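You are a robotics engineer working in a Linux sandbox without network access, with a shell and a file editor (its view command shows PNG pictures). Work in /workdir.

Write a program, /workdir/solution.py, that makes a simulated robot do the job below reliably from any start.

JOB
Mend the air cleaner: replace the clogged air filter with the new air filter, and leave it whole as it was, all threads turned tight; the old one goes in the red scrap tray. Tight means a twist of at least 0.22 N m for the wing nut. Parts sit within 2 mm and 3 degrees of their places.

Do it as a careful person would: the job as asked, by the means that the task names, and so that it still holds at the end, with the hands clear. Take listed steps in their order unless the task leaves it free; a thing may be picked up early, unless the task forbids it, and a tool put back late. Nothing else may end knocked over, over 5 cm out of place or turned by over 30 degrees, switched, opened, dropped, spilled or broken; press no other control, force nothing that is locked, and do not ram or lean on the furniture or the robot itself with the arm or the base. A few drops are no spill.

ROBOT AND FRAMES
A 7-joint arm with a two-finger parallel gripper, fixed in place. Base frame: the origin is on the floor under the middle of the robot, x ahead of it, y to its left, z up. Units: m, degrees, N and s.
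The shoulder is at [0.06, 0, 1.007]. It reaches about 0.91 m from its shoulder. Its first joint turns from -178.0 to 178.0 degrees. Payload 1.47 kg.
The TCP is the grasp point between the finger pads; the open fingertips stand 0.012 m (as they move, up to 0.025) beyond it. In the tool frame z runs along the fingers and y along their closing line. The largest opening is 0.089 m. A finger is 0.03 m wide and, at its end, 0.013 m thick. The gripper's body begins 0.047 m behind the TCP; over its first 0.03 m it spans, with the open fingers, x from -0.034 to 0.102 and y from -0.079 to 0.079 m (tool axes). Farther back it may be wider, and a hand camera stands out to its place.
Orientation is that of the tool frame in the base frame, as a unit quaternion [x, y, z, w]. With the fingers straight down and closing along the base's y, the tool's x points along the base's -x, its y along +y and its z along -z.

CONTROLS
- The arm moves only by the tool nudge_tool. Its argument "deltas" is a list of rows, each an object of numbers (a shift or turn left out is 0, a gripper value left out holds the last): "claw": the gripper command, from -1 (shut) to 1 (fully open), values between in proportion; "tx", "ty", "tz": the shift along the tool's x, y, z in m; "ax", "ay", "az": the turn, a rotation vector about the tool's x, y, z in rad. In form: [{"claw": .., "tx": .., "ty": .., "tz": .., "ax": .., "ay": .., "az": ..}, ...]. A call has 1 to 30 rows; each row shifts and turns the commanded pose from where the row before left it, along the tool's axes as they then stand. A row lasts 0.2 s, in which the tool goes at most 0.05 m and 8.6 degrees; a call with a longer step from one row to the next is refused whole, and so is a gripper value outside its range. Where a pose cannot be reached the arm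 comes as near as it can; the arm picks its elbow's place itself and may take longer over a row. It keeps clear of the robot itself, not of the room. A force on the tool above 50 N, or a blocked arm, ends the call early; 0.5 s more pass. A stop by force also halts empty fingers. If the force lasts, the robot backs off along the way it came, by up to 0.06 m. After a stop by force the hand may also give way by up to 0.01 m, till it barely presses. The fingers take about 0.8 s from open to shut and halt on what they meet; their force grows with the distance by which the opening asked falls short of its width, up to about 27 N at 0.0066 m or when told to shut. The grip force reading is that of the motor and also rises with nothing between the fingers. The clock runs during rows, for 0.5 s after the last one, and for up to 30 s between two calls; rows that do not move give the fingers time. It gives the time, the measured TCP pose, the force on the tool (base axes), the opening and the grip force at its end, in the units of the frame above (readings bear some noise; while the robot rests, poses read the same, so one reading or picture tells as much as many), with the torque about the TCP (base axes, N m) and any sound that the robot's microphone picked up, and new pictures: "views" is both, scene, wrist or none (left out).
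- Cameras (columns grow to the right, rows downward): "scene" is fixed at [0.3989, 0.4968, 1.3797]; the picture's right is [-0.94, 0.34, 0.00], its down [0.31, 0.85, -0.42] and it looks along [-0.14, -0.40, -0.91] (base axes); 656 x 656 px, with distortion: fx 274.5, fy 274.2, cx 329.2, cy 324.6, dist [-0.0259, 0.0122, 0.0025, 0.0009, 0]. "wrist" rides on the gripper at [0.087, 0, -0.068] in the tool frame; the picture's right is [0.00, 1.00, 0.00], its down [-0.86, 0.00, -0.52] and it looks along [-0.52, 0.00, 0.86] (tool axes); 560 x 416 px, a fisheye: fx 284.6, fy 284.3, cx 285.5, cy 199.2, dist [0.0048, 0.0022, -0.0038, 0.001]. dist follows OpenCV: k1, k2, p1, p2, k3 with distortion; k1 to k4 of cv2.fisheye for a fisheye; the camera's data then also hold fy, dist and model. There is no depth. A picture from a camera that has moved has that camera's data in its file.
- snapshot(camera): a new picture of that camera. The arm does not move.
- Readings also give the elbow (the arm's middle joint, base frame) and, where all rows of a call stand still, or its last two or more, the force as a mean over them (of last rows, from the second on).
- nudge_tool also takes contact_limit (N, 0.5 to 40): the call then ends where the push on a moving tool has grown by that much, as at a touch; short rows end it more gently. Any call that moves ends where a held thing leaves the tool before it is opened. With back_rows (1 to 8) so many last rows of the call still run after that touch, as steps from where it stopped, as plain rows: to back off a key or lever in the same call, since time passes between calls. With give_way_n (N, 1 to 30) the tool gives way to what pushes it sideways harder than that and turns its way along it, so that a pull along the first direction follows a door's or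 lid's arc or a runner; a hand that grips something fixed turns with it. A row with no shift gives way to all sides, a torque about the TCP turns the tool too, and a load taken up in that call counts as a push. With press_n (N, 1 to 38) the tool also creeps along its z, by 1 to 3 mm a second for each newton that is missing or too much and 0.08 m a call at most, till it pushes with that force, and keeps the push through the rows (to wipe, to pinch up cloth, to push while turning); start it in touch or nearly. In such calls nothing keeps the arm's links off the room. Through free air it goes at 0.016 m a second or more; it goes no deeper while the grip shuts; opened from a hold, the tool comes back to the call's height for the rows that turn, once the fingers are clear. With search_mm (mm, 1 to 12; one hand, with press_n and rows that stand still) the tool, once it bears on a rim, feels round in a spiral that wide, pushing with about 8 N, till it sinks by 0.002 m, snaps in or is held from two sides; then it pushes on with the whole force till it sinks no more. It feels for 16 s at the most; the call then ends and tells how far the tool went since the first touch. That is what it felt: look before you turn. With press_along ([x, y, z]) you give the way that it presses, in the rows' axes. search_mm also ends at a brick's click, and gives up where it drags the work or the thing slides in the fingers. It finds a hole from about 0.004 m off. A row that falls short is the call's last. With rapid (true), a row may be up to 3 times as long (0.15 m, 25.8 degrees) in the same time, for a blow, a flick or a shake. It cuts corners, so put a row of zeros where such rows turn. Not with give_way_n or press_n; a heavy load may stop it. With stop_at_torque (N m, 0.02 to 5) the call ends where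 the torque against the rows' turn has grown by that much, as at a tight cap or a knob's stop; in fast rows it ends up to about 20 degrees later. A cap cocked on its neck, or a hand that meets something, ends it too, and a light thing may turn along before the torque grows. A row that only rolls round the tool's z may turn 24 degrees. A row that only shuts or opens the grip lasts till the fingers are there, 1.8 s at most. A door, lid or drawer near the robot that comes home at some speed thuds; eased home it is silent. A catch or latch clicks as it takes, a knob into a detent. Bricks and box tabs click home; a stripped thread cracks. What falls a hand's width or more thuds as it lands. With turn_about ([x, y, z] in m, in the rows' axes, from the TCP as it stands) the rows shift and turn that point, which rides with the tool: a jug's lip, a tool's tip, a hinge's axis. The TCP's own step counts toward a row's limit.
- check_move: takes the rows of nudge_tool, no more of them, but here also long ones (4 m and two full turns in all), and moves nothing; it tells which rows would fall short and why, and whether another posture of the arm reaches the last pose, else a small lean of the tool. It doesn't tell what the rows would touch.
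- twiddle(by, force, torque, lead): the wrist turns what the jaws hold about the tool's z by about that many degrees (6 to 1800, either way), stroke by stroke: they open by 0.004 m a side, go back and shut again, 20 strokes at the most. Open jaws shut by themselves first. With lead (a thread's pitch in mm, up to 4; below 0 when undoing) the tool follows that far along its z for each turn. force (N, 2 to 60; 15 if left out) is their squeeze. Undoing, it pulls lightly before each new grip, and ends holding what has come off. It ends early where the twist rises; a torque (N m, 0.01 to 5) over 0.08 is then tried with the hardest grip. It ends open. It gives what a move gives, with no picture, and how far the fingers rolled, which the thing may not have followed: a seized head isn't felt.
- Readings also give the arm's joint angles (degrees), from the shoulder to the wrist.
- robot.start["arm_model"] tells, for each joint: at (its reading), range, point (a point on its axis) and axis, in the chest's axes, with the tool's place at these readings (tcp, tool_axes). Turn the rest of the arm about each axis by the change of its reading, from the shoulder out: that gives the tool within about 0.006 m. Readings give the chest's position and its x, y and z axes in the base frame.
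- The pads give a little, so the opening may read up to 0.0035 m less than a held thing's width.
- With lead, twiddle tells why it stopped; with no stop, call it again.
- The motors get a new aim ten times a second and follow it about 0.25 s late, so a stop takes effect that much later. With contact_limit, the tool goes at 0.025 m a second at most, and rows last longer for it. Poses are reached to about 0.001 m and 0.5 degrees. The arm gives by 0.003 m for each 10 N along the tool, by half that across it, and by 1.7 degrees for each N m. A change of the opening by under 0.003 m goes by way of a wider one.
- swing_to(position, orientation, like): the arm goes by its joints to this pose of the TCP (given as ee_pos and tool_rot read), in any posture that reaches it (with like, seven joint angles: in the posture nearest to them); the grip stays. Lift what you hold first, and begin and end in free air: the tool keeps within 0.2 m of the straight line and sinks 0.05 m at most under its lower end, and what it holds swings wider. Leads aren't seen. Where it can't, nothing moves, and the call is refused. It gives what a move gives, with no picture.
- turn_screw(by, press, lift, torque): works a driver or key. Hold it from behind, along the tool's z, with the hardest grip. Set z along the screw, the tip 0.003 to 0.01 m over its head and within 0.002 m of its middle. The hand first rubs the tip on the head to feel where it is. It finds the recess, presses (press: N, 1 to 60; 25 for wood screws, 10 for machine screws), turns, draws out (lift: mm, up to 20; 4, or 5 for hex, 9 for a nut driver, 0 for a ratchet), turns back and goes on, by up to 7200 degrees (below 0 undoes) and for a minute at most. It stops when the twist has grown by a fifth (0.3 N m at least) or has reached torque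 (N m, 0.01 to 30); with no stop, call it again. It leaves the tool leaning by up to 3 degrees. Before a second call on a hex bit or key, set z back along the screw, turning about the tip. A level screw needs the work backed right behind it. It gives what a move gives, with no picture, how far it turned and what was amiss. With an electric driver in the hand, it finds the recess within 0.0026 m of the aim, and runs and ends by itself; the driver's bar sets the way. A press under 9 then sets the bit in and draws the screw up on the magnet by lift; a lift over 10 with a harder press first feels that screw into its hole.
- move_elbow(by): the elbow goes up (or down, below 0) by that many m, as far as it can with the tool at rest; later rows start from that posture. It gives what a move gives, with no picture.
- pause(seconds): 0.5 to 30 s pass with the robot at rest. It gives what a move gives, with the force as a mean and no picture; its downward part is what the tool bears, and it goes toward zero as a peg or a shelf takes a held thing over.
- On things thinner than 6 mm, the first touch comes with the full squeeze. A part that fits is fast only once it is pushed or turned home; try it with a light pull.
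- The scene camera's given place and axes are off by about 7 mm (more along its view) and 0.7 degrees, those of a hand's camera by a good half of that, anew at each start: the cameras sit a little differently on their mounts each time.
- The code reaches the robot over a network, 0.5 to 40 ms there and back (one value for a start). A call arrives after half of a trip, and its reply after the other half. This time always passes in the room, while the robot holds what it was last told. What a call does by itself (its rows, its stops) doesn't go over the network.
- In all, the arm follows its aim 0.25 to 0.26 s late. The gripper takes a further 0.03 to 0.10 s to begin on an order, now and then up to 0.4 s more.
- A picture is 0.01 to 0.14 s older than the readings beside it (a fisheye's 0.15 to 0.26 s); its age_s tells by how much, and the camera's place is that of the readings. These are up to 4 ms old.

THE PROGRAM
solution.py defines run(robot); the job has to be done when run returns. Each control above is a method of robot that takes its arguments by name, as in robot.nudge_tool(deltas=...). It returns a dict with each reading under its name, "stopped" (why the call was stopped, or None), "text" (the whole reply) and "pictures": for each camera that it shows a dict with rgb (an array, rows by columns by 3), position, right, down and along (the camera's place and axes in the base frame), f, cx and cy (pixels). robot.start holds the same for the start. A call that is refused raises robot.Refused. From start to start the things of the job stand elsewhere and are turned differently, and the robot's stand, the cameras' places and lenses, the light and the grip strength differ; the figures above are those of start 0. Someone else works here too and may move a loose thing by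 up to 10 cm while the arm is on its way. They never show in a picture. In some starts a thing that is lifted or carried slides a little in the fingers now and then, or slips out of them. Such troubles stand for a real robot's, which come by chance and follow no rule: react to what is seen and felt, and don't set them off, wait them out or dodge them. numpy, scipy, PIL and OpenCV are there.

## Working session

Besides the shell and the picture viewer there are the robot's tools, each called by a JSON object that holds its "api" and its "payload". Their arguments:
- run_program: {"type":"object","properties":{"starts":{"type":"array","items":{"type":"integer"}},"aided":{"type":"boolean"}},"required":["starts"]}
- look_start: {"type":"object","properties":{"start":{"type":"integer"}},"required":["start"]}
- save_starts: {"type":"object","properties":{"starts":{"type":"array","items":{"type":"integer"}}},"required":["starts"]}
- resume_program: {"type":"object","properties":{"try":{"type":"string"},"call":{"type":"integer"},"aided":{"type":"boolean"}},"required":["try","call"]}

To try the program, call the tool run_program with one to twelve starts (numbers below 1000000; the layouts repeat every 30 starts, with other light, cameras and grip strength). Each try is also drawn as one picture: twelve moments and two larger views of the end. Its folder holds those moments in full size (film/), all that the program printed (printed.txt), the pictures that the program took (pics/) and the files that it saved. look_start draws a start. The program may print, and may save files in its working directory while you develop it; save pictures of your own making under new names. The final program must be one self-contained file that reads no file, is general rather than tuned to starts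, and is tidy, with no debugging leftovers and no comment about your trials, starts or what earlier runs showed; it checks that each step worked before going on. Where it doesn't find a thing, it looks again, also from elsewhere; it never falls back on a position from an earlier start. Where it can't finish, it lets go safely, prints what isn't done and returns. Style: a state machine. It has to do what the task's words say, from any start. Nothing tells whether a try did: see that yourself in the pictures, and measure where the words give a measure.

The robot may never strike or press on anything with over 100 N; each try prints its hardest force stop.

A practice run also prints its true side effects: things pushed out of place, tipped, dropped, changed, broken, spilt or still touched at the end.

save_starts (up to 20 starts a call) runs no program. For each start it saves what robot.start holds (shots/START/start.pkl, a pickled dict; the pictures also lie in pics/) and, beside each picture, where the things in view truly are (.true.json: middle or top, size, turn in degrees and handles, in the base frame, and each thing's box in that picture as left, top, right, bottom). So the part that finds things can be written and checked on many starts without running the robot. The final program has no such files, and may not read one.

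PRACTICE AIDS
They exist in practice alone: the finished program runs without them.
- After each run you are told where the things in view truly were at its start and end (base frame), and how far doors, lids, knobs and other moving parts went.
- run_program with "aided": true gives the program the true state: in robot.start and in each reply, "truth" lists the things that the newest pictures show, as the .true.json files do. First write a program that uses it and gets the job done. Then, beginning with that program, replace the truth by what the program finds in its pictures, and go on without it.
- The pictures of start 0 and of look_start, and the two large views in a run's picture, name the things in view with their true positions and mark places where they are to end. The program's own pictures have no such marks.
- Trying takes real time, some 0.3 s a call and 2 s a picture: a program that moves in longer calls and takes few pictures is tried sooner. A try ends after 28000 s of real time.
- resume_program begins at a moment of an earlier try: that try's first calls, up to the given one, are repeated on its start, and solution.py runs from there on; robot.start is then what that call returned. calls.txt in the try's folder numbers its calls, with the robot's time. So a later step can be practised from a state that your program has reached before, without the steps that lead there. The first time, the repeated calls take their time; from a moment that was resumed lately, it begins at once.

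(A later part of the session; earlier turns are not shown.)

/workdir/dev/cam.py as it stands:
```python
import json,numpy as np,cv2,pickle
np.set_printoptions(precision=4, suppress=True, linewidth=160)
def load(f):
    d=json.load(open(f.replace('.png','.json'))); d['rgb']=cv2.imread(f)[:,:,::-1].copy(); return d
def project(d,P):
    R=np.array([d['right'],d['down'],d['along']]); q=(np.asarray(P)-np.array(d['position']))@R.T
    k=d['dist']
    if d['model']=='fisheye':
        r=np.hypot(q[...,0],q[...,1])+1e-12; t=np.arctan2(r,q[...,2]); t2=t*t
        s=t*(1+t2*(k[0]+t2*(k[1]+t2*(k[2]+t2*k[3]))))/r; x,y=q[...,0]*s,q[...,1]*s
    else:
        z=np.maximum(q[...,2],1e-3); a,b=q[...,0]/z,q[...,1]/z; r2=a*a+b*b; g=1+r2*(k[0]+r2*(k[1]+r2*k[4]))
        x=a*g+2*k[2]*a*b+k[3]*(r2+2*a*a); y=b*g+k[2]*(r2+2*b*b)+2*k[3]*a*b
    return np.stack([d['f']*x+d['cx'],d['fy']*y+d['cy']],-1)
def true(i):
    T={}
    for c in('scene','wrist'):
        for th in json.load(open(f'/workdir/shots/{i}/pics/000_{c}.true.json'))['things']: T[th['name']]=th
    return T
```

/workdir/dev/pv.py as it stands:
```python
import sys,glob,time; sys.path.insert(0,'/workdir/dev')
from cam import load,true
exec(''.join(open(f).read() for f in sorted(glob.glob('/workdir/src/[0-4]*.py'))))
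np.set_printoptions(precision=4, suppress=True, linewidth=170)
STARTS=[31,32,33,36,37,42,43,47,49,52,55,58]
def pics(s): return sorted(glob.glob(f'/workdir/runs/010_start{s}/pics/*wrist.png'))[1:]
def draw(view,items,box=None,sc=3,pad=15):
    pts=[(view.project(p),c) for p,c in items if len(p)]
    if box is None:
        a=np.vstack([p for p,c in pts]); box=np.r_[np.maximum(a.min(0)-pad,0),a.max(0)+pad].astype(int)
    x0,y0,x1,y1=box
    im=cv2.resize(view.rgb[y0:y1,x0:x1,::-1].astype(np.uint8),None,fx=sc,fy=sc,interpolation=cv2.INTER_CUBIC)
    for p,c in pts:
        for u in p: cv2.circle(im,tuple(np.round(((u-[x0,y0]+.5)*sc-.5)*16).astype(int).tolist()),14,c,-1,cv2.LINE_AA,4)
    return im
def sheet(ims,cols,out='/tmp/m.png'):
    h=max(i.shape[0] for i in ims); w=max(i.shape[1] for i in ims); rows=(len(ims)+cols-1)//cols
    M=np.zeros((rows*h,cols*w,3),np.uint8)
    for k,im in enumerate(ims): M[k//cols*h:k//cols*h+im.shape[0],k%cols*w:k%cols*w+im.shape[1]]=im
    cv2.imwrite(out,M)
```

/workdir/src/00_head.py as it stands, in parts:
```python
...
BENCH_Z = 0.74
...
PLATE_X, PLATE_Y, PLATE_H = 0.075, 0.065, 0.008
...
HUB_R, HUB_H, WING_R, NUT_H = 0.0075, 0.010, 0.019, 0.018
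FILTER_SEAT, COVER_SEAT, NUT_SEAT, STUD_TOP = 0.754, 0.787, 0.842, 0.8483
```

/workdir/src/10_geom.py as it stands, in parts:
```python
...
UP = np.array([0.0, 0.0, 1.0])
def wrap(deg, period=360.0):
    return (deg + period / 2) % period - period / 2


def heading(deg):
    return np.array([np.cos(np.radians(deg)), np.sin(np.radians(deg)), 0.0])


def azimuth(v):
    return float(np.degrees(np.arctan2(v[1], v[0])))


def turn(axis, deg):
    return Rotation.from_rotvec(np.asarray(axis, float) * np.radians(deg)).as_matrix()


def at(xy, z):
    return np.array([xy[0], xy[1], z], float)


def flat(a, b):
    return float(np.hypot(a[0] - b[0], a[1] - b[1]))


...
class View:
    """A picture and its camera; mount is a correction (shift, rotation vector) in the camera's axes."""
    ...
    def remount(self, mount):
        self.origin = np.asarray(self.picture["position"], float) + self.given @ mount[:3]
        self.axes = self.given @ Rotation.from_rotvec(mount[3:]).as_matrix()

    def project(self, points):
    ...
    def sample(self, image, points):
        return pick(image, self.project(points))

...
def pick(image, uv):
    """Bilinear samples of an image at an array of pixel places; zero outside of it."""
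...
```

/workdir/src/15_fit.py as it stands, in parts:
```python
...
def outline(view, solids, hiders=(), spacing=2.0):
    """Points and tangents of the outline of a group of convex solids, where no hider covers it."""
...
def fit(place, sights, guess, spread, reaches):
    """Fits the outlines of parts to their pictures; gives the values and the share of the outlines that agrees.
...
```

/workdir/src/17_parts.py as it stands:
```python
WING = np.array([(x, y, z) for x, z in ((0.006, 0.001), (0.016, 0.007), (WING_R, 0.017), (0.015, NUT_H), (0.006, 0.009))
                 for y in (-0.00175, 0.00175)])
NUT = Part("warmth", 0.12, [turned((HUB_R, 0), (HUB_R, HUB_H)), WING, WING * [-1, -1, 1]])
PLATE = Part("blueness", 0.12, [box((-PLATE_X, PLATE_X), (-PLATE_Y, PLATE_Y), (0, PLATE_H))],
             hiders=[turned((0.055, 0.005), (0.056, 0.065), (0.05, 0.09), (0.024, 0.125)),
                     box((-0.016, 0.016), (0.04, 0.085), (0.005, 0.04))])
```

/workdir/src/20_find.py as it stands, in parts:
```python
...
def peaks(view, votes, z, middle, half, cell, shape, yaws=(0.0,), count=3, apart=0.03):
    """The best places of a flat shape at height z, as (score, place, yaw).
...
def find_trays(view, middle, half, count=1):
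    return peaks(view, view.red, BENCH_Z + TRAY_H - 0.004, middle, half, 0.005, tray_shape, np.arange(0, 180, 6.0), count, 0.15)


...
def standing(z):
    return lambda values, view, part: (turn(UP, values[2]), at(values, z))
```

{"api": "run_program", "payload": {"starts": [32,33,36,42,55,34,35,38,39,50,54,59], "aided": true}}

```text
start 32: the program ran to its end; ended at 31 s after 16 calls; force stops 0; side effects: none; picture: runs/011_start32/film.png
truly, at the start (base frame, m): new air filter middle [0.069, 0.569, 0.775], turned -143.0 degrees; air cleaner cover middle [0.251, 0.506, 0.814], turned -45.0 degrees; wing nut middle [0.251, 0.506, 0.851], turned -45.0 degrees; scrap top [0.391, 0.327, 0.744], turned -46.0 degrees
truly, at the end (base frame, m): new air filter middle [0.069, 0.569, 0.775], turned -143.0 degrees; air cleaner cover middle [0.251, 0.506, 0.814], turned -45.0 degrees; wing nut middle [0.251, 0.506, 0.851], turned -45.0 degrees; scrap top [0.391, 0.327, 0.744], turned -46.0 degrees; air cleaner leaflet middle [0.406, 0.64, 0.873], turned -43.0 degrees; red scrap tray middle [0.391, 0.327, 0.756], turned -46.0 degrees; short socket wrench middle [0.021, 0.827, 0.807], turned 45.0 degrees; oil plunger middle [-0.052, 0.717, 0.756], turned -45.0 degrees
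swing 4.1 [0.3517 0.2913 1.1   ] az 45.1 lean 21.7 [ 11. -34.  26. 130.  21.  61. -16.] el 1.274 
elbow 5.0 [0.3509 0.2909 1.0994] az 45.0 lean 22.1 [ 20. -32.  19. 131.  15.  59. -12.] el 1.281 
  drift [-0.1  0.1  0.4]
cal 9.5 [0.2544 0.5109 1.0196] az 69.1 lean -0.2 [ 34.  17.  42.  91. -12.  76.   8.] el 1.272 
  drift [-0.1  0.1  0.2]
cal 15.0 [0.2559 0.5149 0.9601] az -60.7 lean -0.1 [ 48.  17.  24.  98.  -7.  66. 135.] el 1.273 
  drift [0.  0.1 0.2]
cal 18.1 [0.2534 0.5133 0.8988] az -20.9 lean -0.3 [ 44.  21.  28. 104. -11.  58.  98.] el 1.263 
  drift [0.1 0.  0.1]
cal 22.6 [0.2561 0.5125 0.9018] az 69.1 lean -0.1 [ 32.  24.  43. 104. -19.  60.  13.] el 1.257 
  drift [-0.1  0.   0. ]
cal 27.1 [0.2548 0.5116 0.8989] az 159.2 lean -0.1 [ 19.  31.  59. 104. -30.  62. -70.] el 1.243 
  drift [0.1 0.  0.2]
cal 30.2 [0.2563 0.5146 0.9614] az 199.0 lean -0.0 [  15.   33.   69.   96.  -32.   74. -109.] el 1.243 
  drift [-0.1  0.   0. ]

start 33: the program ran to its end; ended at 31 s after 15 calls; force stops 0; side effects: none; picture: runs/011_start33/film.png
truly, at the start (base frame, m): new air filter middle [0.373, 0.597, 0.775], turned 151.0 degrees; air cleaner cover middle [0.23, 0.615, 0.814], turned 180.0 degrees; wing nut middle [0.23, 0.615, 0.851], turned 180.0 degrees; scrap top [0.03, 0.621, 0.744], turned 168.0 degrees; air cleaner leaflet middle [0.23, 0.374, 0.873], turned 180.0 degrees; red scrap tray middle [0.03, 0.621, 0.756], turned 168.0 degrees
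truly, at the end (base frame, m): new air filter middle [0.373, 0.597, 0.775], turned 151.0 degrees; air cleaner cover middle [0.23, 0.615, 0.814], turned 180.0 degrees; wing nut middle [0.23, 0.615, 0.851], turned 180.0 degrees; scrap top [0.03, 0.621, 0.744], turned 168.0 degrees; air cleaner leaflet middle [0.23, 0.374, 0.873], turned 180.0 degrees; red scrap tray middle [0.03, 0.621, 0.756], turned 168.0 degrees; oil plunger middle [0.594, 0.68, 0.756], turned 180.0 degrees
swing 4.7 [0.0326 0.5703 1.0996] az 92.5 lean 22.3 [ 88.   1.   5. 102.  -0.  55.   0.] el 1.296 
  drift [ 0.3 -0.2  0.2]
cal 9.0 [0.2361 0.6116 1.0208] az 74.2 lean -0.1 [74. 36. -1. 58.  1. 86. -0.] el 1.214 
  drift [-0.2 -0.1  0. ]
cal 14.5 [0.2359 0.6117 0.9585] az -56.1 lean -0.0 [ 88.  36. -22.  70.  13.  76. 123.] el 1.216 
  drift [0.  0.  0.2]
cal 17.6 [0.2363 0.6109 0.8994] az -16.4 lean 0.2 [ 86.  37. -16.  77.  10.  67.  85.] el 1.212 
  drift [0.  0.1 0.1]
cal 22.1 [0.2361 0.6113 0.899 ] az 74.0 lean 0.1 [75. 36. -1. 78.  1. 66. -0.] el 1.212 
  drift [ 0.  -0.1 -0.1]
cal 26.4 [0.2368 0.611  0.9   ] az 163.9 lean 0.1 [ 62.  37.  16.  77. -11.  67. -84.] el 1.210 
  drift [0.  0.  0.1]
cal 29.7 [0.2367 0.6106 0.961 ] az 204.1 lean -0.4 [  58.   36.   24.   70.  -15.   76. -122.] el 1.216 
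  drift [ 0.   0.  -0.1]

start 36: the program ran to its end; ended at 31 s after 15 calls; force stops 0; side effects: none; picture: runs/011_start36/film.png
truly, at the start (base frame, m): new air filter middle [0.769, 0.02, 0.775], turned 178.0 degrees; air cleaner cover middle [0.704, 0.166, 0.814], turned 135.0 degrees; wing nut middle [0.704, 0.166, 0.851], turned 135.0 degrees; scrap top [0.583, 0.284, 0.744], turned 122.0 degrees; air cleaner leaflet middle [0.562, -0.017, 0.873], turned 135.0 degrees
truly, at the end (base frame, m): new air filter middle [0.769, 0.02, 0.775], turned 178.0 degrees; air cleaner cover middle [0.704, 0.166, 0.814], turned 135.0 degrees; wing nut middle [0.704, 0.166, 0.851], turned 135.0 degrees; scrap top [0.583, 0.284, 0.744], turned 122.0 degrees; air cleaner leaflet middle [0.562, -0.017, 0.873], turned 135.0 degrees; red scrap tray middle [0.583, 0.284, 0.756], turned 122.0 degrees; short socket wrench middle [0.933, -0.155, 0.807], turned -135.0 degrees; oil plunger middle [1.007, -0.045, 0.756], turned 135.0 degrees
swing 5.4 [0.5321 0.2682 1.0999] az 29.4 lean 22.0 [ 36.  -5.  -6. 108.  -1.  55.   1.] el 1.302 
  drift [-0.2 -0.2  0.1]
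cal 9.7 [0.7012 0.1622 1.0181] az 14.1 lean 1.0 [17. 44. -6. 46.  5. 90. -2.] el 1.183 
  drift [-0.1  0.2  0. ]
cal 15.2 [0.7007 0.1646 0.9614] az 244.3 lean 0.0 [ 28.  44. -25.  57.  18.  82. 122.] el 1.183 
  drift [0.  0.1 0.2]
cal 18.3 [0.701  0.1629 0.8994] az -76.0 lean 0.0 [ 26.  44. -18.  67.  13.  71.  84.] el 1.185 
  drift [0.  0.  0.1]
cal 22.9 [0.701  0.1627 0.8996] az 14.7 lean 0.3 [17. 42. -4. 68.  3. 70. -2.] el 1.188 
  drift [ 0.  -0.1  0. ]
cal 27.2 [0.7009 0.1627 0.8999] az 104.2 lean -0.2 [  7.  43.  12.  67.  -9.  71. -86.] el 1.189 
  drift [ 0.   0.1 -0.1]
cal 30.3 [0.7008 0.1613 0.9595] az 144.1 lean 0.1 [   4.   43.   19.   58.  -13.   81. -124.] el 1.186 
  drift [0.  0.1 0. ]

start 42: the program ran to its end; ended at 30 s after 15 calls; force stops 0; side effects: none; picture: runs/011_start42/film.png
truly, at the start (base frame, m): new air filter middle [0.112, 0.572, 0.775], turned 168.0 degrees; air cleaner cover middle [0.32, 0.535, 0.814], turned 0.0 degrees; wing nut middle [0.32, 0.535, 0.851], turned 0.0 degrees; scrap top [0.504, 0.507, 0.744], turned -2.0 degrees; short socket wrench middle [-0.07, 0.6, 0.807], turned 90.0 degrees; oil plunger middle [-0.044, 0.47, 0.756], turned 0.0 degrees; rotor screw middle [-0.082, 0.47, 0.755], turned 0.0 degrees; rotor screw middle [-0.118, 0.47, 0.755], turned 0.0 degrees; rotor screw middle [-0.154, 0.47, 0.755], turned 0.0 degrees
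truly, at the end (base frame, m): new air filter middle [0.112, 0.572, 0.775], turned 168.0 degrees; air cleaner cover middle [0.32, 0.535, 0.814], turned 0.0 degrees; wing nut middle [0.32, 0.535, 0.851], turned 0.0 degrees; scrap top [0.504, 0.507, 0.744], turned -2.0 degrees; air cleaner leaflet middle [0.326, 0.766, 0.873], turned -1.0 degrees; red scrap tray middle [0.504, 0.507, 0.756], turned -2.0 degrees; short socket wrench middle [-0.07, 0.6, 0.807], turned 90.0 degrees; oil plunger middle [-0.044, 0.47, 0.756], turned 0.0 degrees
swing 4.6 [0.4591 0.4582 1.1001] az 49.1 lean 21.8 [51.  8. -2. 92.  0. 57. -0.] el 1.290 
  drift [-0.4  0.2  0.2]
cal 8.8 [0.3217 0.5413 1.0213] az 63.9 lean 0.4 [60. 26.  6. 74. -2. 80.  2.] el 1.248 
  drift [ 0.1 -0.1 -0.1]
cal 14.3 [0.323  0.5413 0.9586] az -66.0 lean 0.3 [ 73.  27. -12.  83.   5.  71. 127.] el 1.244 
  drift [-0.1  0.1  0.1]
cal 17.4 [0.3216 0.5402 0.9002] az -25.7 lean 0.1 [68. 29. -4. 89.  2. 62. 88.] el 1.238 
  drift [-0.1  0.1  0.2]
cal 21.6 [0.3229 0.5413 0.9001] az 64.0 lean 0.2 [57. 29.  9. 90. -5. 62.  3.] el 1.240 
  drift [0. 0. 0.]
cal 26.1 [0.321  0.5406 0.8999] az 154.0 lean -0.1 [ 45.  30.  25.  90. -14.  63. -81.] el 1.236 
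  drift [0.  0.  0.1]
cal 29.2 [0.3214 0.5404 0.9594] az 194.4 lean -0.1 [  39.   30.   33.   83.  -16.   72. -120.] el 1.241 
  drift [-0.1  0.  -0.3]

start 55: the program ran to its end; ended at 30 s after 15 calls; force stops 0; side effects: none; picture: runs/011_start55/film.png
truly, at the start (base frame, m): new air filter middle [0.033, 0.683, 0.775], turned 162.0 degrees; air cleaner cover middle [0.18, 0.576, 0.814], turned -45.0 degrees; wing nut middle [0.18, 0.576, 0.851], turned -45.0 degrees; scrap top [0.318, 0.484, 0.744], turned -32.0 degrees; red scrap tray middle [0.318, 0.484, 0.756], turned -32.0 degrees
truly, at the end (base frame, m): new air filter middle [0.033, 0.683, 0.775], turned 162.0 degrees; air cleaner cover middle [0.18, 0.576, 0.814], turned -45.0 degrees; wing nut middle [0.18, 0.576, 0.851], turned -45.0 degrees; scrap top [0.318, 0.484, 0.744], turned -32.0 degrees; red scrap tray middle [0.318, 0.484, 0.756], turned -32.0 degrees; air cleaner leaflet middle [0.355, 0.739, 0.873], turned -46.0 degrees; short socket wrench middle [-0.049, 0.898, 0.807], turned 45.0 degrees; oil plunger middle [-0.123, 0.788, 0.756], turned -45.0 degrees
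swing 4.6 [0.2896 0.4455 1.0998] az 63.0 lean 21.8 [ 63. -13.  -0. 116.  -0.  55.  -0.] el 1.305 
  drift [-0.2  0.1  0.1]
cal 8.7 [0.1784 0.5735 1.0177] az 78.6 lean 0.2 [72. 22.  9. 80. -3. 78.  2.] el 1.260 
  drift [ 0.3 -0.1  0.3]
cal 14.1 [0.1792 0.5729 0.9626] az -51.8 lean -0.2 [ 86.  23. -10.  88.   4.  70. 127.] el 1.254 
  drift [0. 0. 0.]
cal 17.2 [0.1767 0.5733 0.8995] az -11.8 lean 0.5 [81. 26. -3. 94.  1. 60. 90.] el 1.246 
  drift [0.1 0.1 0.1]
cal 21.6 [0.179  0.5725 0.9002] az 78.7 lean -0.1 [69. 26. 11. 94. -5. 61.  3.] el 1.245 
  drift [-0.1  0.1  0.1]
cal 25.9 [0.1787 0.5728 0.9004] az 168.1 lean 0.1 [ 58.  27.  24.  94. -12.  61. -82.] el 1.245 
  drift [-0.1  0.   0. ]
cal 29.0 [0.1786 0.5734 0.9583] az 208.5 lean 0.1 [  53.   26.   32.   88.  -14.   70. -121.] el 1.254 
  drift [ 0.   0.  -0.1]

start 34: the program ran to its end; ended at 32 s after 16 calls; force stops 0; side effects: none; picture: runs/011_start34/film.png
truly, at the start (base frame, m): new air filter middle [0.193, 0.538, 0.775], turned -105.0 degrees; air cleaner cover middle [0.322, 0.435, 0.814], turned -45.0 degrees; wing nut middle [0.322, 0.435, 0.851], turned -45.0 degrees; scrap top [0.437, 0.285, 0.744], turned -43.0 degrees; red scrap tray middle [0.437, 0.285, 0.756], turned -43.0 degrees
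truly, at the end (base frame, m): new air filter middle [0.193, 0.538, 0.775], turned -105.0 degrees; air cleaner cover middle [0.322, 0.435, 0.814], turned -45.0 degrees; wing nut middle [0.322, 0.435, 0.851], turned -45.0 degrees; scrap top [0.437, 0.285, 0.744], turned -43.0 degrees; air cleaner leaflet middle [0.423, 0.61, 0.873], turned -47.0 degrees; red scrap tray middle [0.437, 0.285, 0.756], turned -43.0 degrees; short socket wrench middle [0.092, 0.757, 0.807], turned 45.0 degrees; oil plunger middle [0.019, 0.646, 0.756], turned -45.0 degrees; rotor screw middle [-0.008, 0.673, 0.755], turned -45.0 degrees
swing 5.3 [0.396  0.2519 1.0997] az 36.7 lean 21.8 [  2. -33.  27. 129.  20.  60. -16.] el 1.278 
elbow 6.3 [0.3959 0.2518 1.0997] az 37.0 lean 21.8 [ 11. -31.  20. 129.  15.  59. -12.] el 1.284 
  drift [-0.1  0.   0.3]
cal 10.4 [0.3165 0.4376 1.0204] az 59.6 lean 0.1 [ 20.   7.  42. 102.  -5.  73.   4.] el 1.293 
  drift [-0.1  0.2  0.2]
cal 15.9 [0.3168 0.4384 0.9589] az -70.2 lean 0.0 [ 30.   9.  31. 109.  -5.  64. 134.] el 1.290 
  drift [0.1 0.1 0.1]
cal 19.0 [0.3158 0.438  0.8995] az -30.6 lean 0.0 [ 28.  13.  34. 114.  -9.  55.  97.] el 1.283 
  drift [0.  0.1 0.1]
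cal 23.5 [0.3154 0.4379 0.8998] az 60.0 lean 0.2 [ 16.  16.  47. 115. -14.  55.  10.] el 1.278 
  drift [0.  0.  0.1]
cal 27.8 [0.3157 0.4374 0.8996] az 149.9 lean -0.2 [  3.  22.  62. 114. -23.  58. -74.] el 1.271 
  drift [0. 0. 0.]
cal 30.8 [0.317  0.4382 0.9606] az 189.6 lean 0.4 [  -6.   22.   74.  108.  -23.   68. -113.] el 1.273 
  drift [0. 0. 0.]

start 35: the program ran to its end; ended at 31 s after 15 calls; force stops 0; side effects: none; picture: runs/011_start35/film.png
truly, at the start (base frame, m): new air filter middle [0.645, 0.305, 0.775], turned 160.0 degrees; air cleaner cover middle [0.527, 0.414, 0.814], turned 135.0 degrees; wing nut middle [0.527, 0.414, 0.851], turned 135.0 degrees; scrap top [0.422, 0.554, 0.744], turned 148.0 degrees; air cleaner leaflet middle [0.357, 0.244, 0.873], turned 135.0 degrees
truly, at the end (base frame, m): new air filter middle [0.645, 0.305, 0.775], turned 160.0 degrees; air cleaner cover middle [0.527, 0.414, 0.814], turned 135.0 degrees; wing nut middle [0.527, 0.414, 0.851], turned 135.0 degrees; scrap top [0.422, 0.554, 0.744], turned 148.0 degrees; air cleaner leaflet middle [0.357, 0.244, 0.873], turned 135.0 degrees; red scrap tray middle [0.422, 0.554, 0.756], turned 148.0 degrees; short socket wrench middle [0.757, 0.092, 0.807], turned -135.0 degrees; oil plunger middle [0.83, 0.202, 0.756], turned 135.0 degrees
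swing 5.5 [0.3939 0.5099 1.0995] az 56.5 lean 22.1 [61.  8. -5. 92.  1. 57. -0.] el 1.289 
  drift [ 1.3 -0.9  0.8]
cal 9.6 [0.5222 0.4094 1.0203] az 41.6 lean 0.1 [ 48.  30. -10.  68.   5.  82.  -3.] el 1.235 
  drift [-0.2  0.1  0.2]
cal 15.0 [0.5223 0.4096 0.9587] az -88.5 lean 0.1 [ 61.  33. -28.  77.  15.  74. 122.] el 1.228 
  drift [0.  0.1 0.1]
cal 18.1 [0.5225 0.4099 0.8998] az -48.5 lean 0.2 [ 56.  34. -20.  84.  12.  65.  83.] el 1.225 
  drift [0.  0.  0.1]
cal 22.6 [0.5226 0.4095 0.9   ] az 41.5 lean -0.1 [44. 32. -3. 84.  2. 64. -1.] el 1.226 
  drift [ 0.  -0.1 -0.1]
cal 27.1 [0.5228 0.4095 0.8998] az 131.7 lean -0.1 [ 33.  32.  12.  84.  -7.  64. -86.] el 1.226 
  drift [0.1 0.  0.1]
cal 30.1 [0.5222 0.4096 0.9606] az 171.3 lean -0.1 [  28.   31.   19.   78.  -10.   73. -124.] el 1.232 
  drift [-0.1 -0.1 -0.2]

start 38: the program ran to its end; ended at 31 s after 16 calls; force stops 0; side effects: none; picture: runs/011_start38/film.png
truly, at the start (base frame, m): new air filter middle [0.115, -0.68, 0.775], turned 25.0 degrees; air cleaner cover middle [0.272, -0.598, 0.814], turned 45.0 degrees; wing nut middle [0.272, -0.598, 0.851], turned 45.0 degrees; scrap top [0.401, -0.449, 0.744], turned 61.0 degrees; air cleaner leaflet middle [0.111, -0.429, 0.873], turned 46.0 degrees
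truly, at the end (base frame, m): new air filter middle [0.115, -0.68, 0.775], turned 25.0 degrees; air cleaner cover middle [0.272, -0.598, 0.814], turned 45.0 degrees; wing nut middle [0.272, -0.598, 0.851], turned 45.0 degrees; scrap top [0.401, -0.449, 0.744], turned 61.0 degrees; air cleaner leaflet middle [0.111, -0.429, 0.873], turned 46.0 degrees; red scrap tray middle [0.401, -0.449, 0.756], turned 61.0 degrees; short socket wrench middle [-0.049, -0.827, 0.807], turned 135.0 degrees; oil plunger middle [0.061, -0.901, 0.756], turned 45.0 degrees
swing 4.3 [ 0.3624 -0.4106  1.0999] az -53.7 lean 21.9 [-24. -12. -27. 114.  -8.  55.   6.] el 1.305 
elbow 5.1 [ 0.3622 -0.4107  1.0997] az -53.8 lean 21.9 [-24. -12. -27. 114.  -8.  55.   6.] el 1.305 
  drift [0.1 0.  0.1]
cal 9.2 [ 0.2762 -0.6009  1.0201] az -70.2 lean 0.3 [-52.  40. -34.  58.  21.  88. -10.] el 1.206 
  drift [0.1 0.2 0.2]
cal 14.7 [ 0.2764 -0.6012  0.959 ] az 160.0 lean 0.1 [-39.  46. -55.  68.  36.  83. 112.] el 1.186 
  drift [-0.1  0.   0.1]
cal 17.8 [ 0.2753 -0.6006  0.9002] az 199.3 lean -0.2 [-40.  46. -46.  75.  33.  73.  73.] el 1.185 
  drift [0.1 0.  0.1]
cal 22.3 [ 0.2762 -0.601   0.9001] az -70.0 lean -0.2 [-50.  40. -30.  76.  20.  69. -11.] el 1.200 
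  drift [-0.1  0.  -0.2]
cal 26.6 [ 0.2759 -0.6009  0.8999] az 19.3 lean 0.1 [-59.  38. -16.  76.  10.  67. -95.] el 1.209 
  drift [ 0.   0.  -0.1]
cal 29.7 [ 0.2754 -0.6005  0.9602] az 59.9 lean -0.1 [ -64.   35.   -9.   70.    5.   75. -133.] el 1.218 
  drift [ 0.   0.  -0.2]

start 39: the program ran to its end; ended at 32 s after 15 calls; force stops 0; side effects: none; picture: runs/011_start39/film.png
truly, at the start (base frame, m): new air filter middle [0.71, -0.389, 0.775], turned -12.0 degrees; air cleaner cover middle [0.615, -0.23, 0.814], turned 90.0 degrees; wing nut middle [0.615, -0.23, 0.851], turned 90.0 degrees; scrap top [0.622, -0.03, 0.744], turned 108.0 degrees; air cleaner leaflet middle [0.388, -0.243, 0.873], turned 88.0 degrees; red scrap tray middle [0.622, -0.03, 0.756], turned 108.0 degrees
truly, at the end (base frame, m): new air filter middle [0.71, -0.389, 0.775], turned -12.0 degrees; air cleaner cover middle [0.615, -0.23, 0.814], turned 90.0 degrees; wing nut middle [0.615, -0.23, 0.851], turned 90.0 degrees; scrap top [0.622, -0.03, 0.744], turned 108.0 degrees; air cleaner leaflet middle [0.388, -0.243, 0.873], turned 88.0 degrees; red scrap tray middle [0.622, -0.03, 0.756], turned 108.0 degrees; short socket wrench middle [0.55, -0.62, 0.807], turned 180.0 degrees; oil plunger middle [0.68, -0.594, 0.756], turned 90.0 degrees
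swing 5.7 [ 0.6096 -0.0095  1.0998] az -1.0 lean 22.3 [  7.  -3.  -8. 107.  -1.  55.   1.] el 1.305 
  drift [-0.2  0.3  0.4]
cal 10.2 [ 0.6218 -0.2245  1.0178] az -22.0 lean -0.4 [-10.  28. -18.  72.   8.  82.  -4.] el 1.245 
  drift [-0.1  0.3  0. ]
cal 15.7 [ 0.6221 -0.2264  0.9606] az 208.1 lean -0.3 [  5.  32. -37.  81.  20.  74. 118.] el 1.234 
  drift [ 0.  -0.1  0. ]
cal 18.8 [ 0.622  -0.2258  0.9002] az 248.1 lean 0.2 [  0.  33. -29.  87.  17.  65.  80.] el 1.226 
  drift [0.  0.  0.2]
cal 23.3 [ 0.6219 -0.2257  0.9003] az -21.9 lean 0.4 [-12.  30. -13.  88.   7.  62.  -4.] el 1.238 
  drift [0. 0. 0.]
cal 27.8 [ 0.6223 -0.226   0.9002] az 68.5 lean -0.1 [-24.  30.   2.  88.  -1.  63. -90.] el 1.234 
  drift [0.1 0.2 0. ]
cal 31.0 [ 0.6222 -0.2252  0.9599] az 108.0 lean 0.2 [ -29.   27.    9.   82.   -4.   71. -128.] el 1.244 
  drift [ 0.  -0.1 -0.1]

start 50: the program ran to its end; ended at 32 s after 15 calls; force stops 0; side effects: none; picture: runs/011_start50/film.png
truly, at the start (base frame, m): new air filter middle [0.594, -0.423, 0.775], turned 137.0 degrees; air cleaner cover middle [0.615, -0.28, 0.814], turned 90.0 degrees; wing nut middle [0.615, -0.28, 0.851], turned 90.0 degrees; scrap top [0.655, -0.104, 0.744], turned 97.0 degrees; air cleaner leaflet middle [0.394, -0.211, 0.873], turned 92.0 degrees; red scrap tray middle [0.655, -0.104, 0.756], turned 97.0 degrees
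truly, at the end (base frame, m): new air filter middle [0.594, -0.423, 0.775], turned 137.0 degrees; air cleaner cover middle [0.615, -0.28, 0.814], turned 90.0 degrees; wing nut middle [0.615, -0.28, 0.851], turned 90.0 degrees; scrap top [0.655, -0.104, 0.744], turned 97.0 degrees; air cleaner leaflet middle [0.394, -0.211, 0.873], turned 92.0 degrees; red scrap tray middle [0.655, -0.104, 0.756], turned 97.0 degrees; short socket wrench middle [0.55, -0.67, 0.807], turned -180.0 degrees; oil plunger middle [0.68, -0.644, 0.756], turned 90.0 degrees
swing 5.8 [ 0.6263 -0.1     1.1   ] az -9.8 lean 21.9 [-18.   2.   8. 101.   0.  56.  -0.] el 1.298 
  drift [ 0.1 -0.2  0. ]
cal 10.1 [ 0.6135 -0.2821  1.0209] az -27.2 lean 0.2 [-26.  31.  -1.  66.   0.  83.  -0.] el 1.233 
  drift [0.  0.2 0.2]
cal 15.6 [ 0.6151 -0.2811  0.9597] az 203.1 lean -0.0 [-12.  33. -22.  75.  12.  74. 123.] el 1.226 
  drift [0.  0.  0.1]
cal 18.7 [ 0.6145 -0.2821  0.8998] az 242.8 lean 0.3 [-16.  34. -15.  82.   9.  65.  85.] el 1.224 
  drift [0.  0.1 0.2]
cal 23.3 [ 0.6153 -0.2814  0.8994] az -26.5 lean 0.6 [-28.  33.   2.  83.  -1.  64.   0.] el 1.223 
  drift [0. 0. 0.]
cal 27.6 [ 0.6153 -0.2811  0.9006] az 63.1 lean -0.1 [-39.  34.  16.  82. -10.  66. -84.] el 1.221 
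  drift [0. 0. 0.]
cal 30.7 [ 0.6136 -0.2818  0.959 ] az 103.1 lean -0.1 [ -43.   33.   23.   76.  -13.   74. -123.] el 1.229 
  drift [-0.1 -0.1 -0.2]

start 54: the program crashed; ended at 7 s after 4 calls; force stops 0; side effects: none; picture: runs/011_start54/film.png
truly, at the start (base frame, m): new air filter middle [0.631, -0.473, 0.775], turned 71.0 degrees; air cleaner cover middle [0.615, -0.23, 0.814], turned 90.0 degrees; wing nut middle [0.615, -0.23, 0.851], turned 90.0 degrees; scrap top [0.643, -0.006, 0.744], turned 91.0 degrees; air cleaner leaflet middle [0.403, -0.273, 0.873], turned 89.0 degrees; red scrap tray middle [0.643, -0.006, 0.756], turned 91.0 degrees
truly, at the end (base frame, m): new air filter middle [0.631, -0.473, 0.775], turned 71.0 degrees; air cleaner cover middle [0.615, -0.23, 0.814], turned 90.0 degrees; wing nut middle [0.615, -0.23, 0.851], turned 90.0 degrees; scrap top [0.643, -0.006, 0.744], turned 91.0 degrees; red scrap tray middle [0.643, -0.006, 0.756], turned 91.0 degrees; air cleaner leaflet middle [0.403, -0.273, 0.873], turned 89.0 degrees
swing 5.6 [0.5699 0.0138 1.0999] az 1.4 lean 22.0 [ 34. -13. -29. 114.  -8.  55.   6.] el 1.303 
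elbow 6.5 [0.5699 0.0139 1.1002] az 1.6 lean 22.0 [ 34. -13. -29. 114.  -8.  55.   6.] el 1.303 
  drift [0. 0. 0.]
Traceback (most recent call last):
  File "solution.py", line 494, in run
    tray=find_trays(v,tray,.3)[0][1]; c=find_cleaner(v,tray); b=a.bearing(c)
                                                                ~~~~~~~~~^^^
  File "solution.py", line 417, in bearing
    return azimuth(np.asarray(point)[:2] - self.shoulder[:2])
                   ~~~~~~~~~~~~~~~~~^^^^
IndexError: too many indices for array: array is 0-dimensional, but 1 were indexed

start 59: the program ran to its end; ended at 31 s after 15 calls; force stops 0; side effects: none; picture: runs/011_start59/film.png
truly, at the start (base frame, m): new air filter middle [0.566, 0.433, 0.775], turned 19.0 degrees; air cleaner cover middle [0.635, 0.28, 0.814], turned -90.0 degrees; wing nut middle [0.635, 0.28, 0.851], turned -90.0 degrees; scrap top [0.593, 0.064, 0.744], turned -93.0 degrees
truly, at the end (base frame, m): new air filter middle [0.566, 0.433, 0.775], turned 19.0 degrees; air cleaner cover middle [0.635, 0.28, 0.814], turned -90.0 degrees; wing nut middle [0.635, 0.28, 0.851], turned -90.0 degrees; scrap top [0.593, 0.064, 0.744], turned -93.0 degrees; air cleaner leaflet middle [0.863, 0.37, 0.873], turned -86.0 degrees; red scrap tray middle [0.593, 0.064, 0.756], turned -93.0 degrees; short socket wrench middle [0.7, 0.67, 0.807], turned 0.0 degrees; oil plunger middle [0.57, 0.644, 0.756], turned -90.0 degrees
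swing 5.1 [0.5451 0.0663 1.1001] az 7.7 lean 22.0 [  8. -15.  -1. 118.  -0.  55.   0.] el 1.304 
  drift [0.1 0.7 0.1]
cal 9.7 [0.6379 0.2805 1.0193] az 25.8 lean 0.1 [21. 38.  8. 56. -5. 87.  2.] el 1.208 
  drift [ 0.  -0.3  0.1]
cal 15.1 [0.6407 0.2812 0.9619] az 256.2 lean 0.3 [ 34.  38. -13.  66.   8.  77. 126.] el 1.210 
  drift [ 0.   0.1 -0.1]
cal 18.2 [0.6394 0.2822 0.8984] az -64.2 lean -0.2 [30. 38. -6. 74.  4. 68. 88.] el 1.204 
  drift [ 0.  -0.1  0.1]
cal 22.6 [0.6389 0.2809 0.9002] az 25.8 lean -0.1 [19. 38. 10. 74. -7. 68.  4.] el 1.208 
  drift [-0.1  0.   0. ]
cal 27.1 [0.6378 0.2799 0.9001] az 115.7 lean 0.2 [  8.  40.  26.  75. -17.  69. -81.] el 1.201 
  drift [ 0.1 -0.1  0.1]
cal 30.2 [0.6404 0.2802 0.9609] az 156.0 lean 0.1 [   6.   41.   33.   66.  -21.   79. -120.] el 1.201 
  drift [ 0.   0.  -0.1]
```

```bash
cd /workdir && cat >> dev/pv.py <<'E'
import pickle
S11=[32,33,36,42,55,34,35,38,39,50,59]
def views11(s): return [View(p,None,f) for p,f,_ in pickle.load(open(f'/workdir/runs/011_start{s}/log.pkl','rb'))]
E
cat > /tmp/t4.py <<'E'
exec(open('/workdir/dev/pv.py').read())
v=View(load(sorted(glob.glob('runs/011_start54/pics/*wrist.png'))[-1])); T=true(24)
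tray=find_trays(v,T['scrap']['top'],.3)[0][1]; print(tray)
for sc,place,yaw in peaks(v, v.blue, BENCH_Z + PLATE_H, tray, 0.4, 0.003, plate_shape, np.arange(0, 180, 4.0)):
    toward = azimuth(tray - place)
    for side in (0,90):
        guess = [place[0], place[1], toward + wrap(yaw + side - toward, 180)]
        pose, agrees = fit(standing(BENCH_Z), [(v, PLATE)], guess, [0.01, 0.01, 5], (8, 4, 2))
        top = v.project(at(pose, NUT_SEAT + HUB_H)) + np.mgrid[-10:11, -10:11].T
        print(sc,np.array(guess),pose,agrees,pick(v.brass,top).sum())
def place(x,view,part):
    view.remount(x[:6])
    return (turn(UP,x[8]),at(x[6:8],.74)) if part is PLATE else (turn(UP,x[9]),at(x[6:8],.842))
C={}
for s in S11:
    V=views11(s); T=true(s%30)['air cleaner cover']; c=T['centre']; g=np.r_[np.zeros(6),c[0],c[1],T['yaw'],T['yaw']]
    x,q=fit(place,[(v,p) for v in V[1:] for p in(PLATE,NUT)],g,[.004]*3+[.007]*3+[.01,.01,5,10],(10,6,3,2,2)); C[s]=x
    res=[]
    for v in V[1:]:
        y,_=fit(standing(.842),[(v,NUT)],[x[6],x[7],x[9]],[.005,.005,5],(3,2,2)); res.append(flat(y,x[6:8])*1e3)
    print(s,(x[:3]*1e3).round(1),np.degrees(x[3:6]).round(2),((x[6:8]-g[6:8])*1e3).round(2),(x[8:]-g[8:]).round(2),round(q,2),np.round(res,1))
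pickle.dump(C,open('/workdir/dev/cal11.pkl','wb'))
v0=views11(33)[3]; v0.remount(C[33][:6])
v=View(load(sorted(glob.glob('runs/011_start54/pics/*wrist.png'))[-1]))
sheet([draw(v,[],(0,0,560,416),1),cv2.cvtColor((v.blue*255).astype(np.uint8),cv2.COLOR_GRAY2BGR),draw(v0,[(outline(v0,v0.fingers)[0],(0,0,255))],(0,0,560,416),1)],3)
E
python /tmp/t4.py
```

```text
[ 0.643 -0.006  0.74 ]
0.4371292293071747 [ 0.613 -0.225 88.   ] [ 0.6108 -0.2294 89.5311] 0.7352941176470589 8.849091
0.4371292293071747 [ 0.613 -0.225 -2.   ] [ 0.6007 -0.2192 -0.5419] 0.5648148148148148 8.405091
0.1673390418291092 [ 0.61  -0.111 92.   ] [ 0.6068 -0.1132 95.7998] 0.08333333333333333 0.0
0.1673390418291092 [ 0.61  -0.111  2.   ] [ 0.6214 -0.1098  3.944 ] 0.04065040650406504 0.0
0.15265759825706482 [ 0.613 -0.195 88.   ] [ 0.611  -0.1959 89.4652] 0.3055555555555556 0.0
0.15265759825706482 [ 0.613 -0.195 -2.   ] [ 0.601  -0.1953 -0.5021] 0.24778761061946902 0.0
32 [-2.   2.5  6.4] [-0.44  0.01  0.1 ] [-0.38 -0.54] [-0.31 -0.63] 0.77 [0.3 0.9 0.3 0.6 0.2 0.2]
33 [-0.1 -4.7  3.7] [-0.22 -0.23 -0.21] [ 0.89 -0.13] [ 0.05 -0.38] 0.81 [0.1 0.1 0.2 0.6 0.6 0.7]
36 [-1.  -2.7 -1.9] [-0.1  -0.    0.14] [-0.26  0.08] [-0.5  -0.74] 0.76 [0.3 0.6 0.5 0.6 0.6 0.6]
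42 [0.4 2.6 0.7] [-0.3  -0.12 -0.08] [ 0.33 -0.13] [-0.46 -0.56] 0.82 [0.1 0.5 0.3 0.7 0.7 0.7]
55 [-2.1 -3.4 -6.6] [-0.3   0.3   0.23] [0.61 0.43] [-0.05  0.08] 0.86 [0.1 0.7 0.6 0.5 0.1 0.2]
34 [ 2.6 -1.2 -6.4] [0.16 0.29 0.13] [-0.2   0.29] [-0.04  0.19] 0.83 [0.2 0.4 0.3 0.7 0.2 0.4]
35 [-1.3 -4.9 -4.7] [-0.1   0.21  0.07] [-0.26  0.13] [-0.37 -0.26] 0.79 [0.4 0.4 0.7 1.  0.4 0.4]
38 [ 0.6  4.  -1.9] [-0.12  0.09 -0.04] [0.83 0.54] [0.26 0.21] 0.83 [0.2 0.3 0.4 0.4 0.3 0.6]
39 [ 2.6  4.3 -3.6] [-0.64  0.26  0.05] [ 0.04 -0.65] [-0.33 -0.46] 0.8 [0.  0.3 0.1 0.7 0.3 0.6]
50 [ 1.1 -0.1 -5.8] [-0.15 -0.19 -0.05] [-0.35 -0.23] [0.34 0.  ] 0.83 [0.2 0.2 0.2 0.6 0.4 0.7]
59 [-1.4  3.7 -4.8] [0.   0.12 0.1 ] [0.01 0.24] [-0.37 -0.15] 0.81 [0.2 0.6 0.7 0.5 0.4 0.2]
```

View /tmp/m.png

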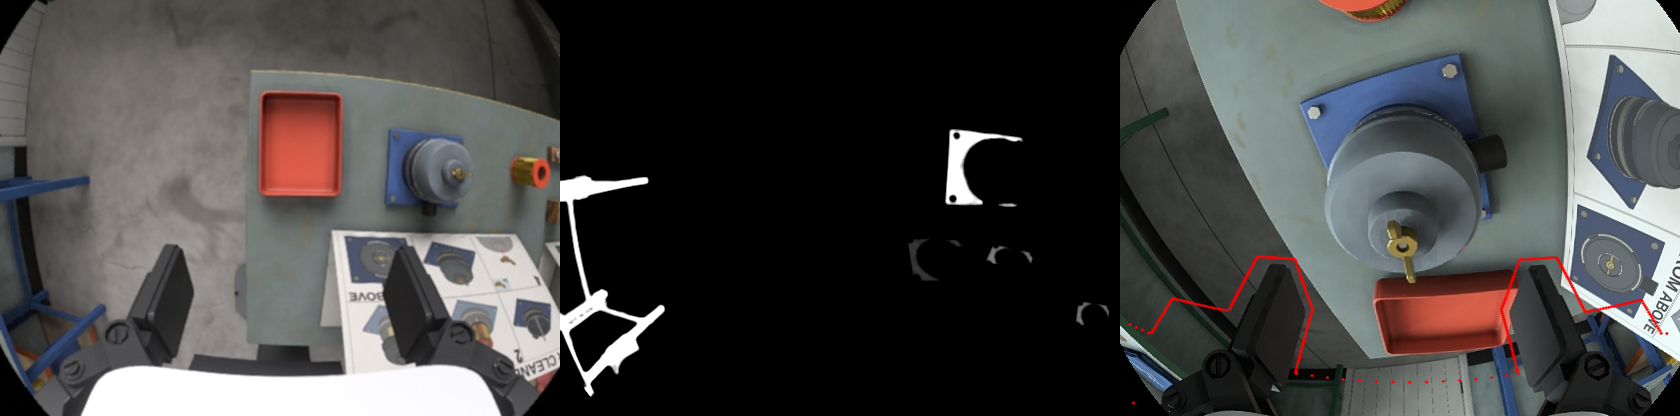

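```bash
cd /workdir && cat > /tmp/t5.py <<'E'
exec(open('/workdir/dev/pv.py').read())
C=pickle.load(open('/workdir/dev/cal11.pkl','rb'))
rs=np.arange(0.001,.062,.0005); zs=np.arange(-.04,.07,.0005)
acc=np.zeros((len(zs),len(rs))); t=np.linspace(0,2*np.pi,90,endpoint=False)
xs=np.arange(-.024,.024,.0002); z2=np.arange(-.005,.024,.0002); carve=[]
for s in S11:
    x=C[s]
    for v in views11(s):
        v.remount(x[:6])
        g=np.hypot(cv2.Sobel(v.light,-1,1,0),cv2.Sobel(v.light,-1,0,1)); g=np.minimum(g,.6)
        P=np.stack(np.broadcast_arrays(x[6]+rs[None,:,None]*np.cos(t),x[7]+rs[None,:,None]*np.sin(t),.787+zs[:,None,None]+0*t),-1)
        acc+=v.sample(g,P).mean(2)
        h=heading(x[9]); side=abs((v.origin-at(x[6:8],0))[:2]@heading(x[9]+90)[:2])
        if side>.06 and v.origin[2]<1.05:
            P=at(x[6:8],.842)+xs[None,:,None]*h+z2[:,None,None]*UP
            carve.append(v.sample(v.warmth,P))
im=cv2.applyColorMap((np.clip(acc/acc.max()*1.2,0,1)*255).astype(np.uint8)[::-1],cv2.COLORMAP_INFERNO); im=cv2.resize(im,None,fx=4,fy=4,interpolation=cv2.INTER_CUBIC)
m=ndimage.maximum_filter(acc,9)
for i,j in zip(*np.nonzero((acc==m)&(acc>.3*acc.max()))): print(round(rs[j],4),round(zs[i],4),round(acc[i,j]/acc.max(),2))
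c=np.mean(carve,0); c=(np.clip(c/c.max(),0,1)*255).astype(np.uint8)[::-1]; c=cv2.cvtColor(cv2.resize(c,None,fx=4,fy=4),cv2.COLOR_GRAY2BGR)
for p in np.vstack([WING,WING*[-1,1,1]]): cv2.circle(c,(int((p[0]+.024)/.0002*4),int((.024-p[2])/.0002*4)),3,(0,0,255),-1)
sheet([im,c],2)
E
python /tmp/t5.py
```

```text
0.0525 -0.033 0.57
0.031 -0.028 0.39
0.0525 -0.019 0.59
0.0245 -0.017 0.39
0.053 -0.0145 0.59
0.0335 -0.0125 0.39
0.0535 -0.011 0.59
0.0275 -0.008 0.39
0.0285 -0.0045 0.39
0.053 -0.003 0.6
0.001 -0.001 0.61
0.036 0.0015 0.38
0.053 0.0075 0.62
0.0375 0.013 0.37
0.055 0.0195 0.53
0.001 0.0235 0.56
0.0125 0.024 0.64
0.0405 0.0275 0.36
0.0165 0.0305 0.67
0.007 0.035 0.63
0.048 0.035 0.57
0.013 0.0365 0.63
0.02 0.0405 0.71
0.0425 0.041 0.7
0.0145 0.042 0.61
0.001 0.0435 0.88
0.0035 0.0485 0.83
0.007 0.055 0.86
0.018 0.056 0.69
0.005 0.0585 0.88
0.0615 0.062 0.33
0.0075 0.064 0.95
0.0615 0.067 0.33
0.0015 0.0675 1.0
```

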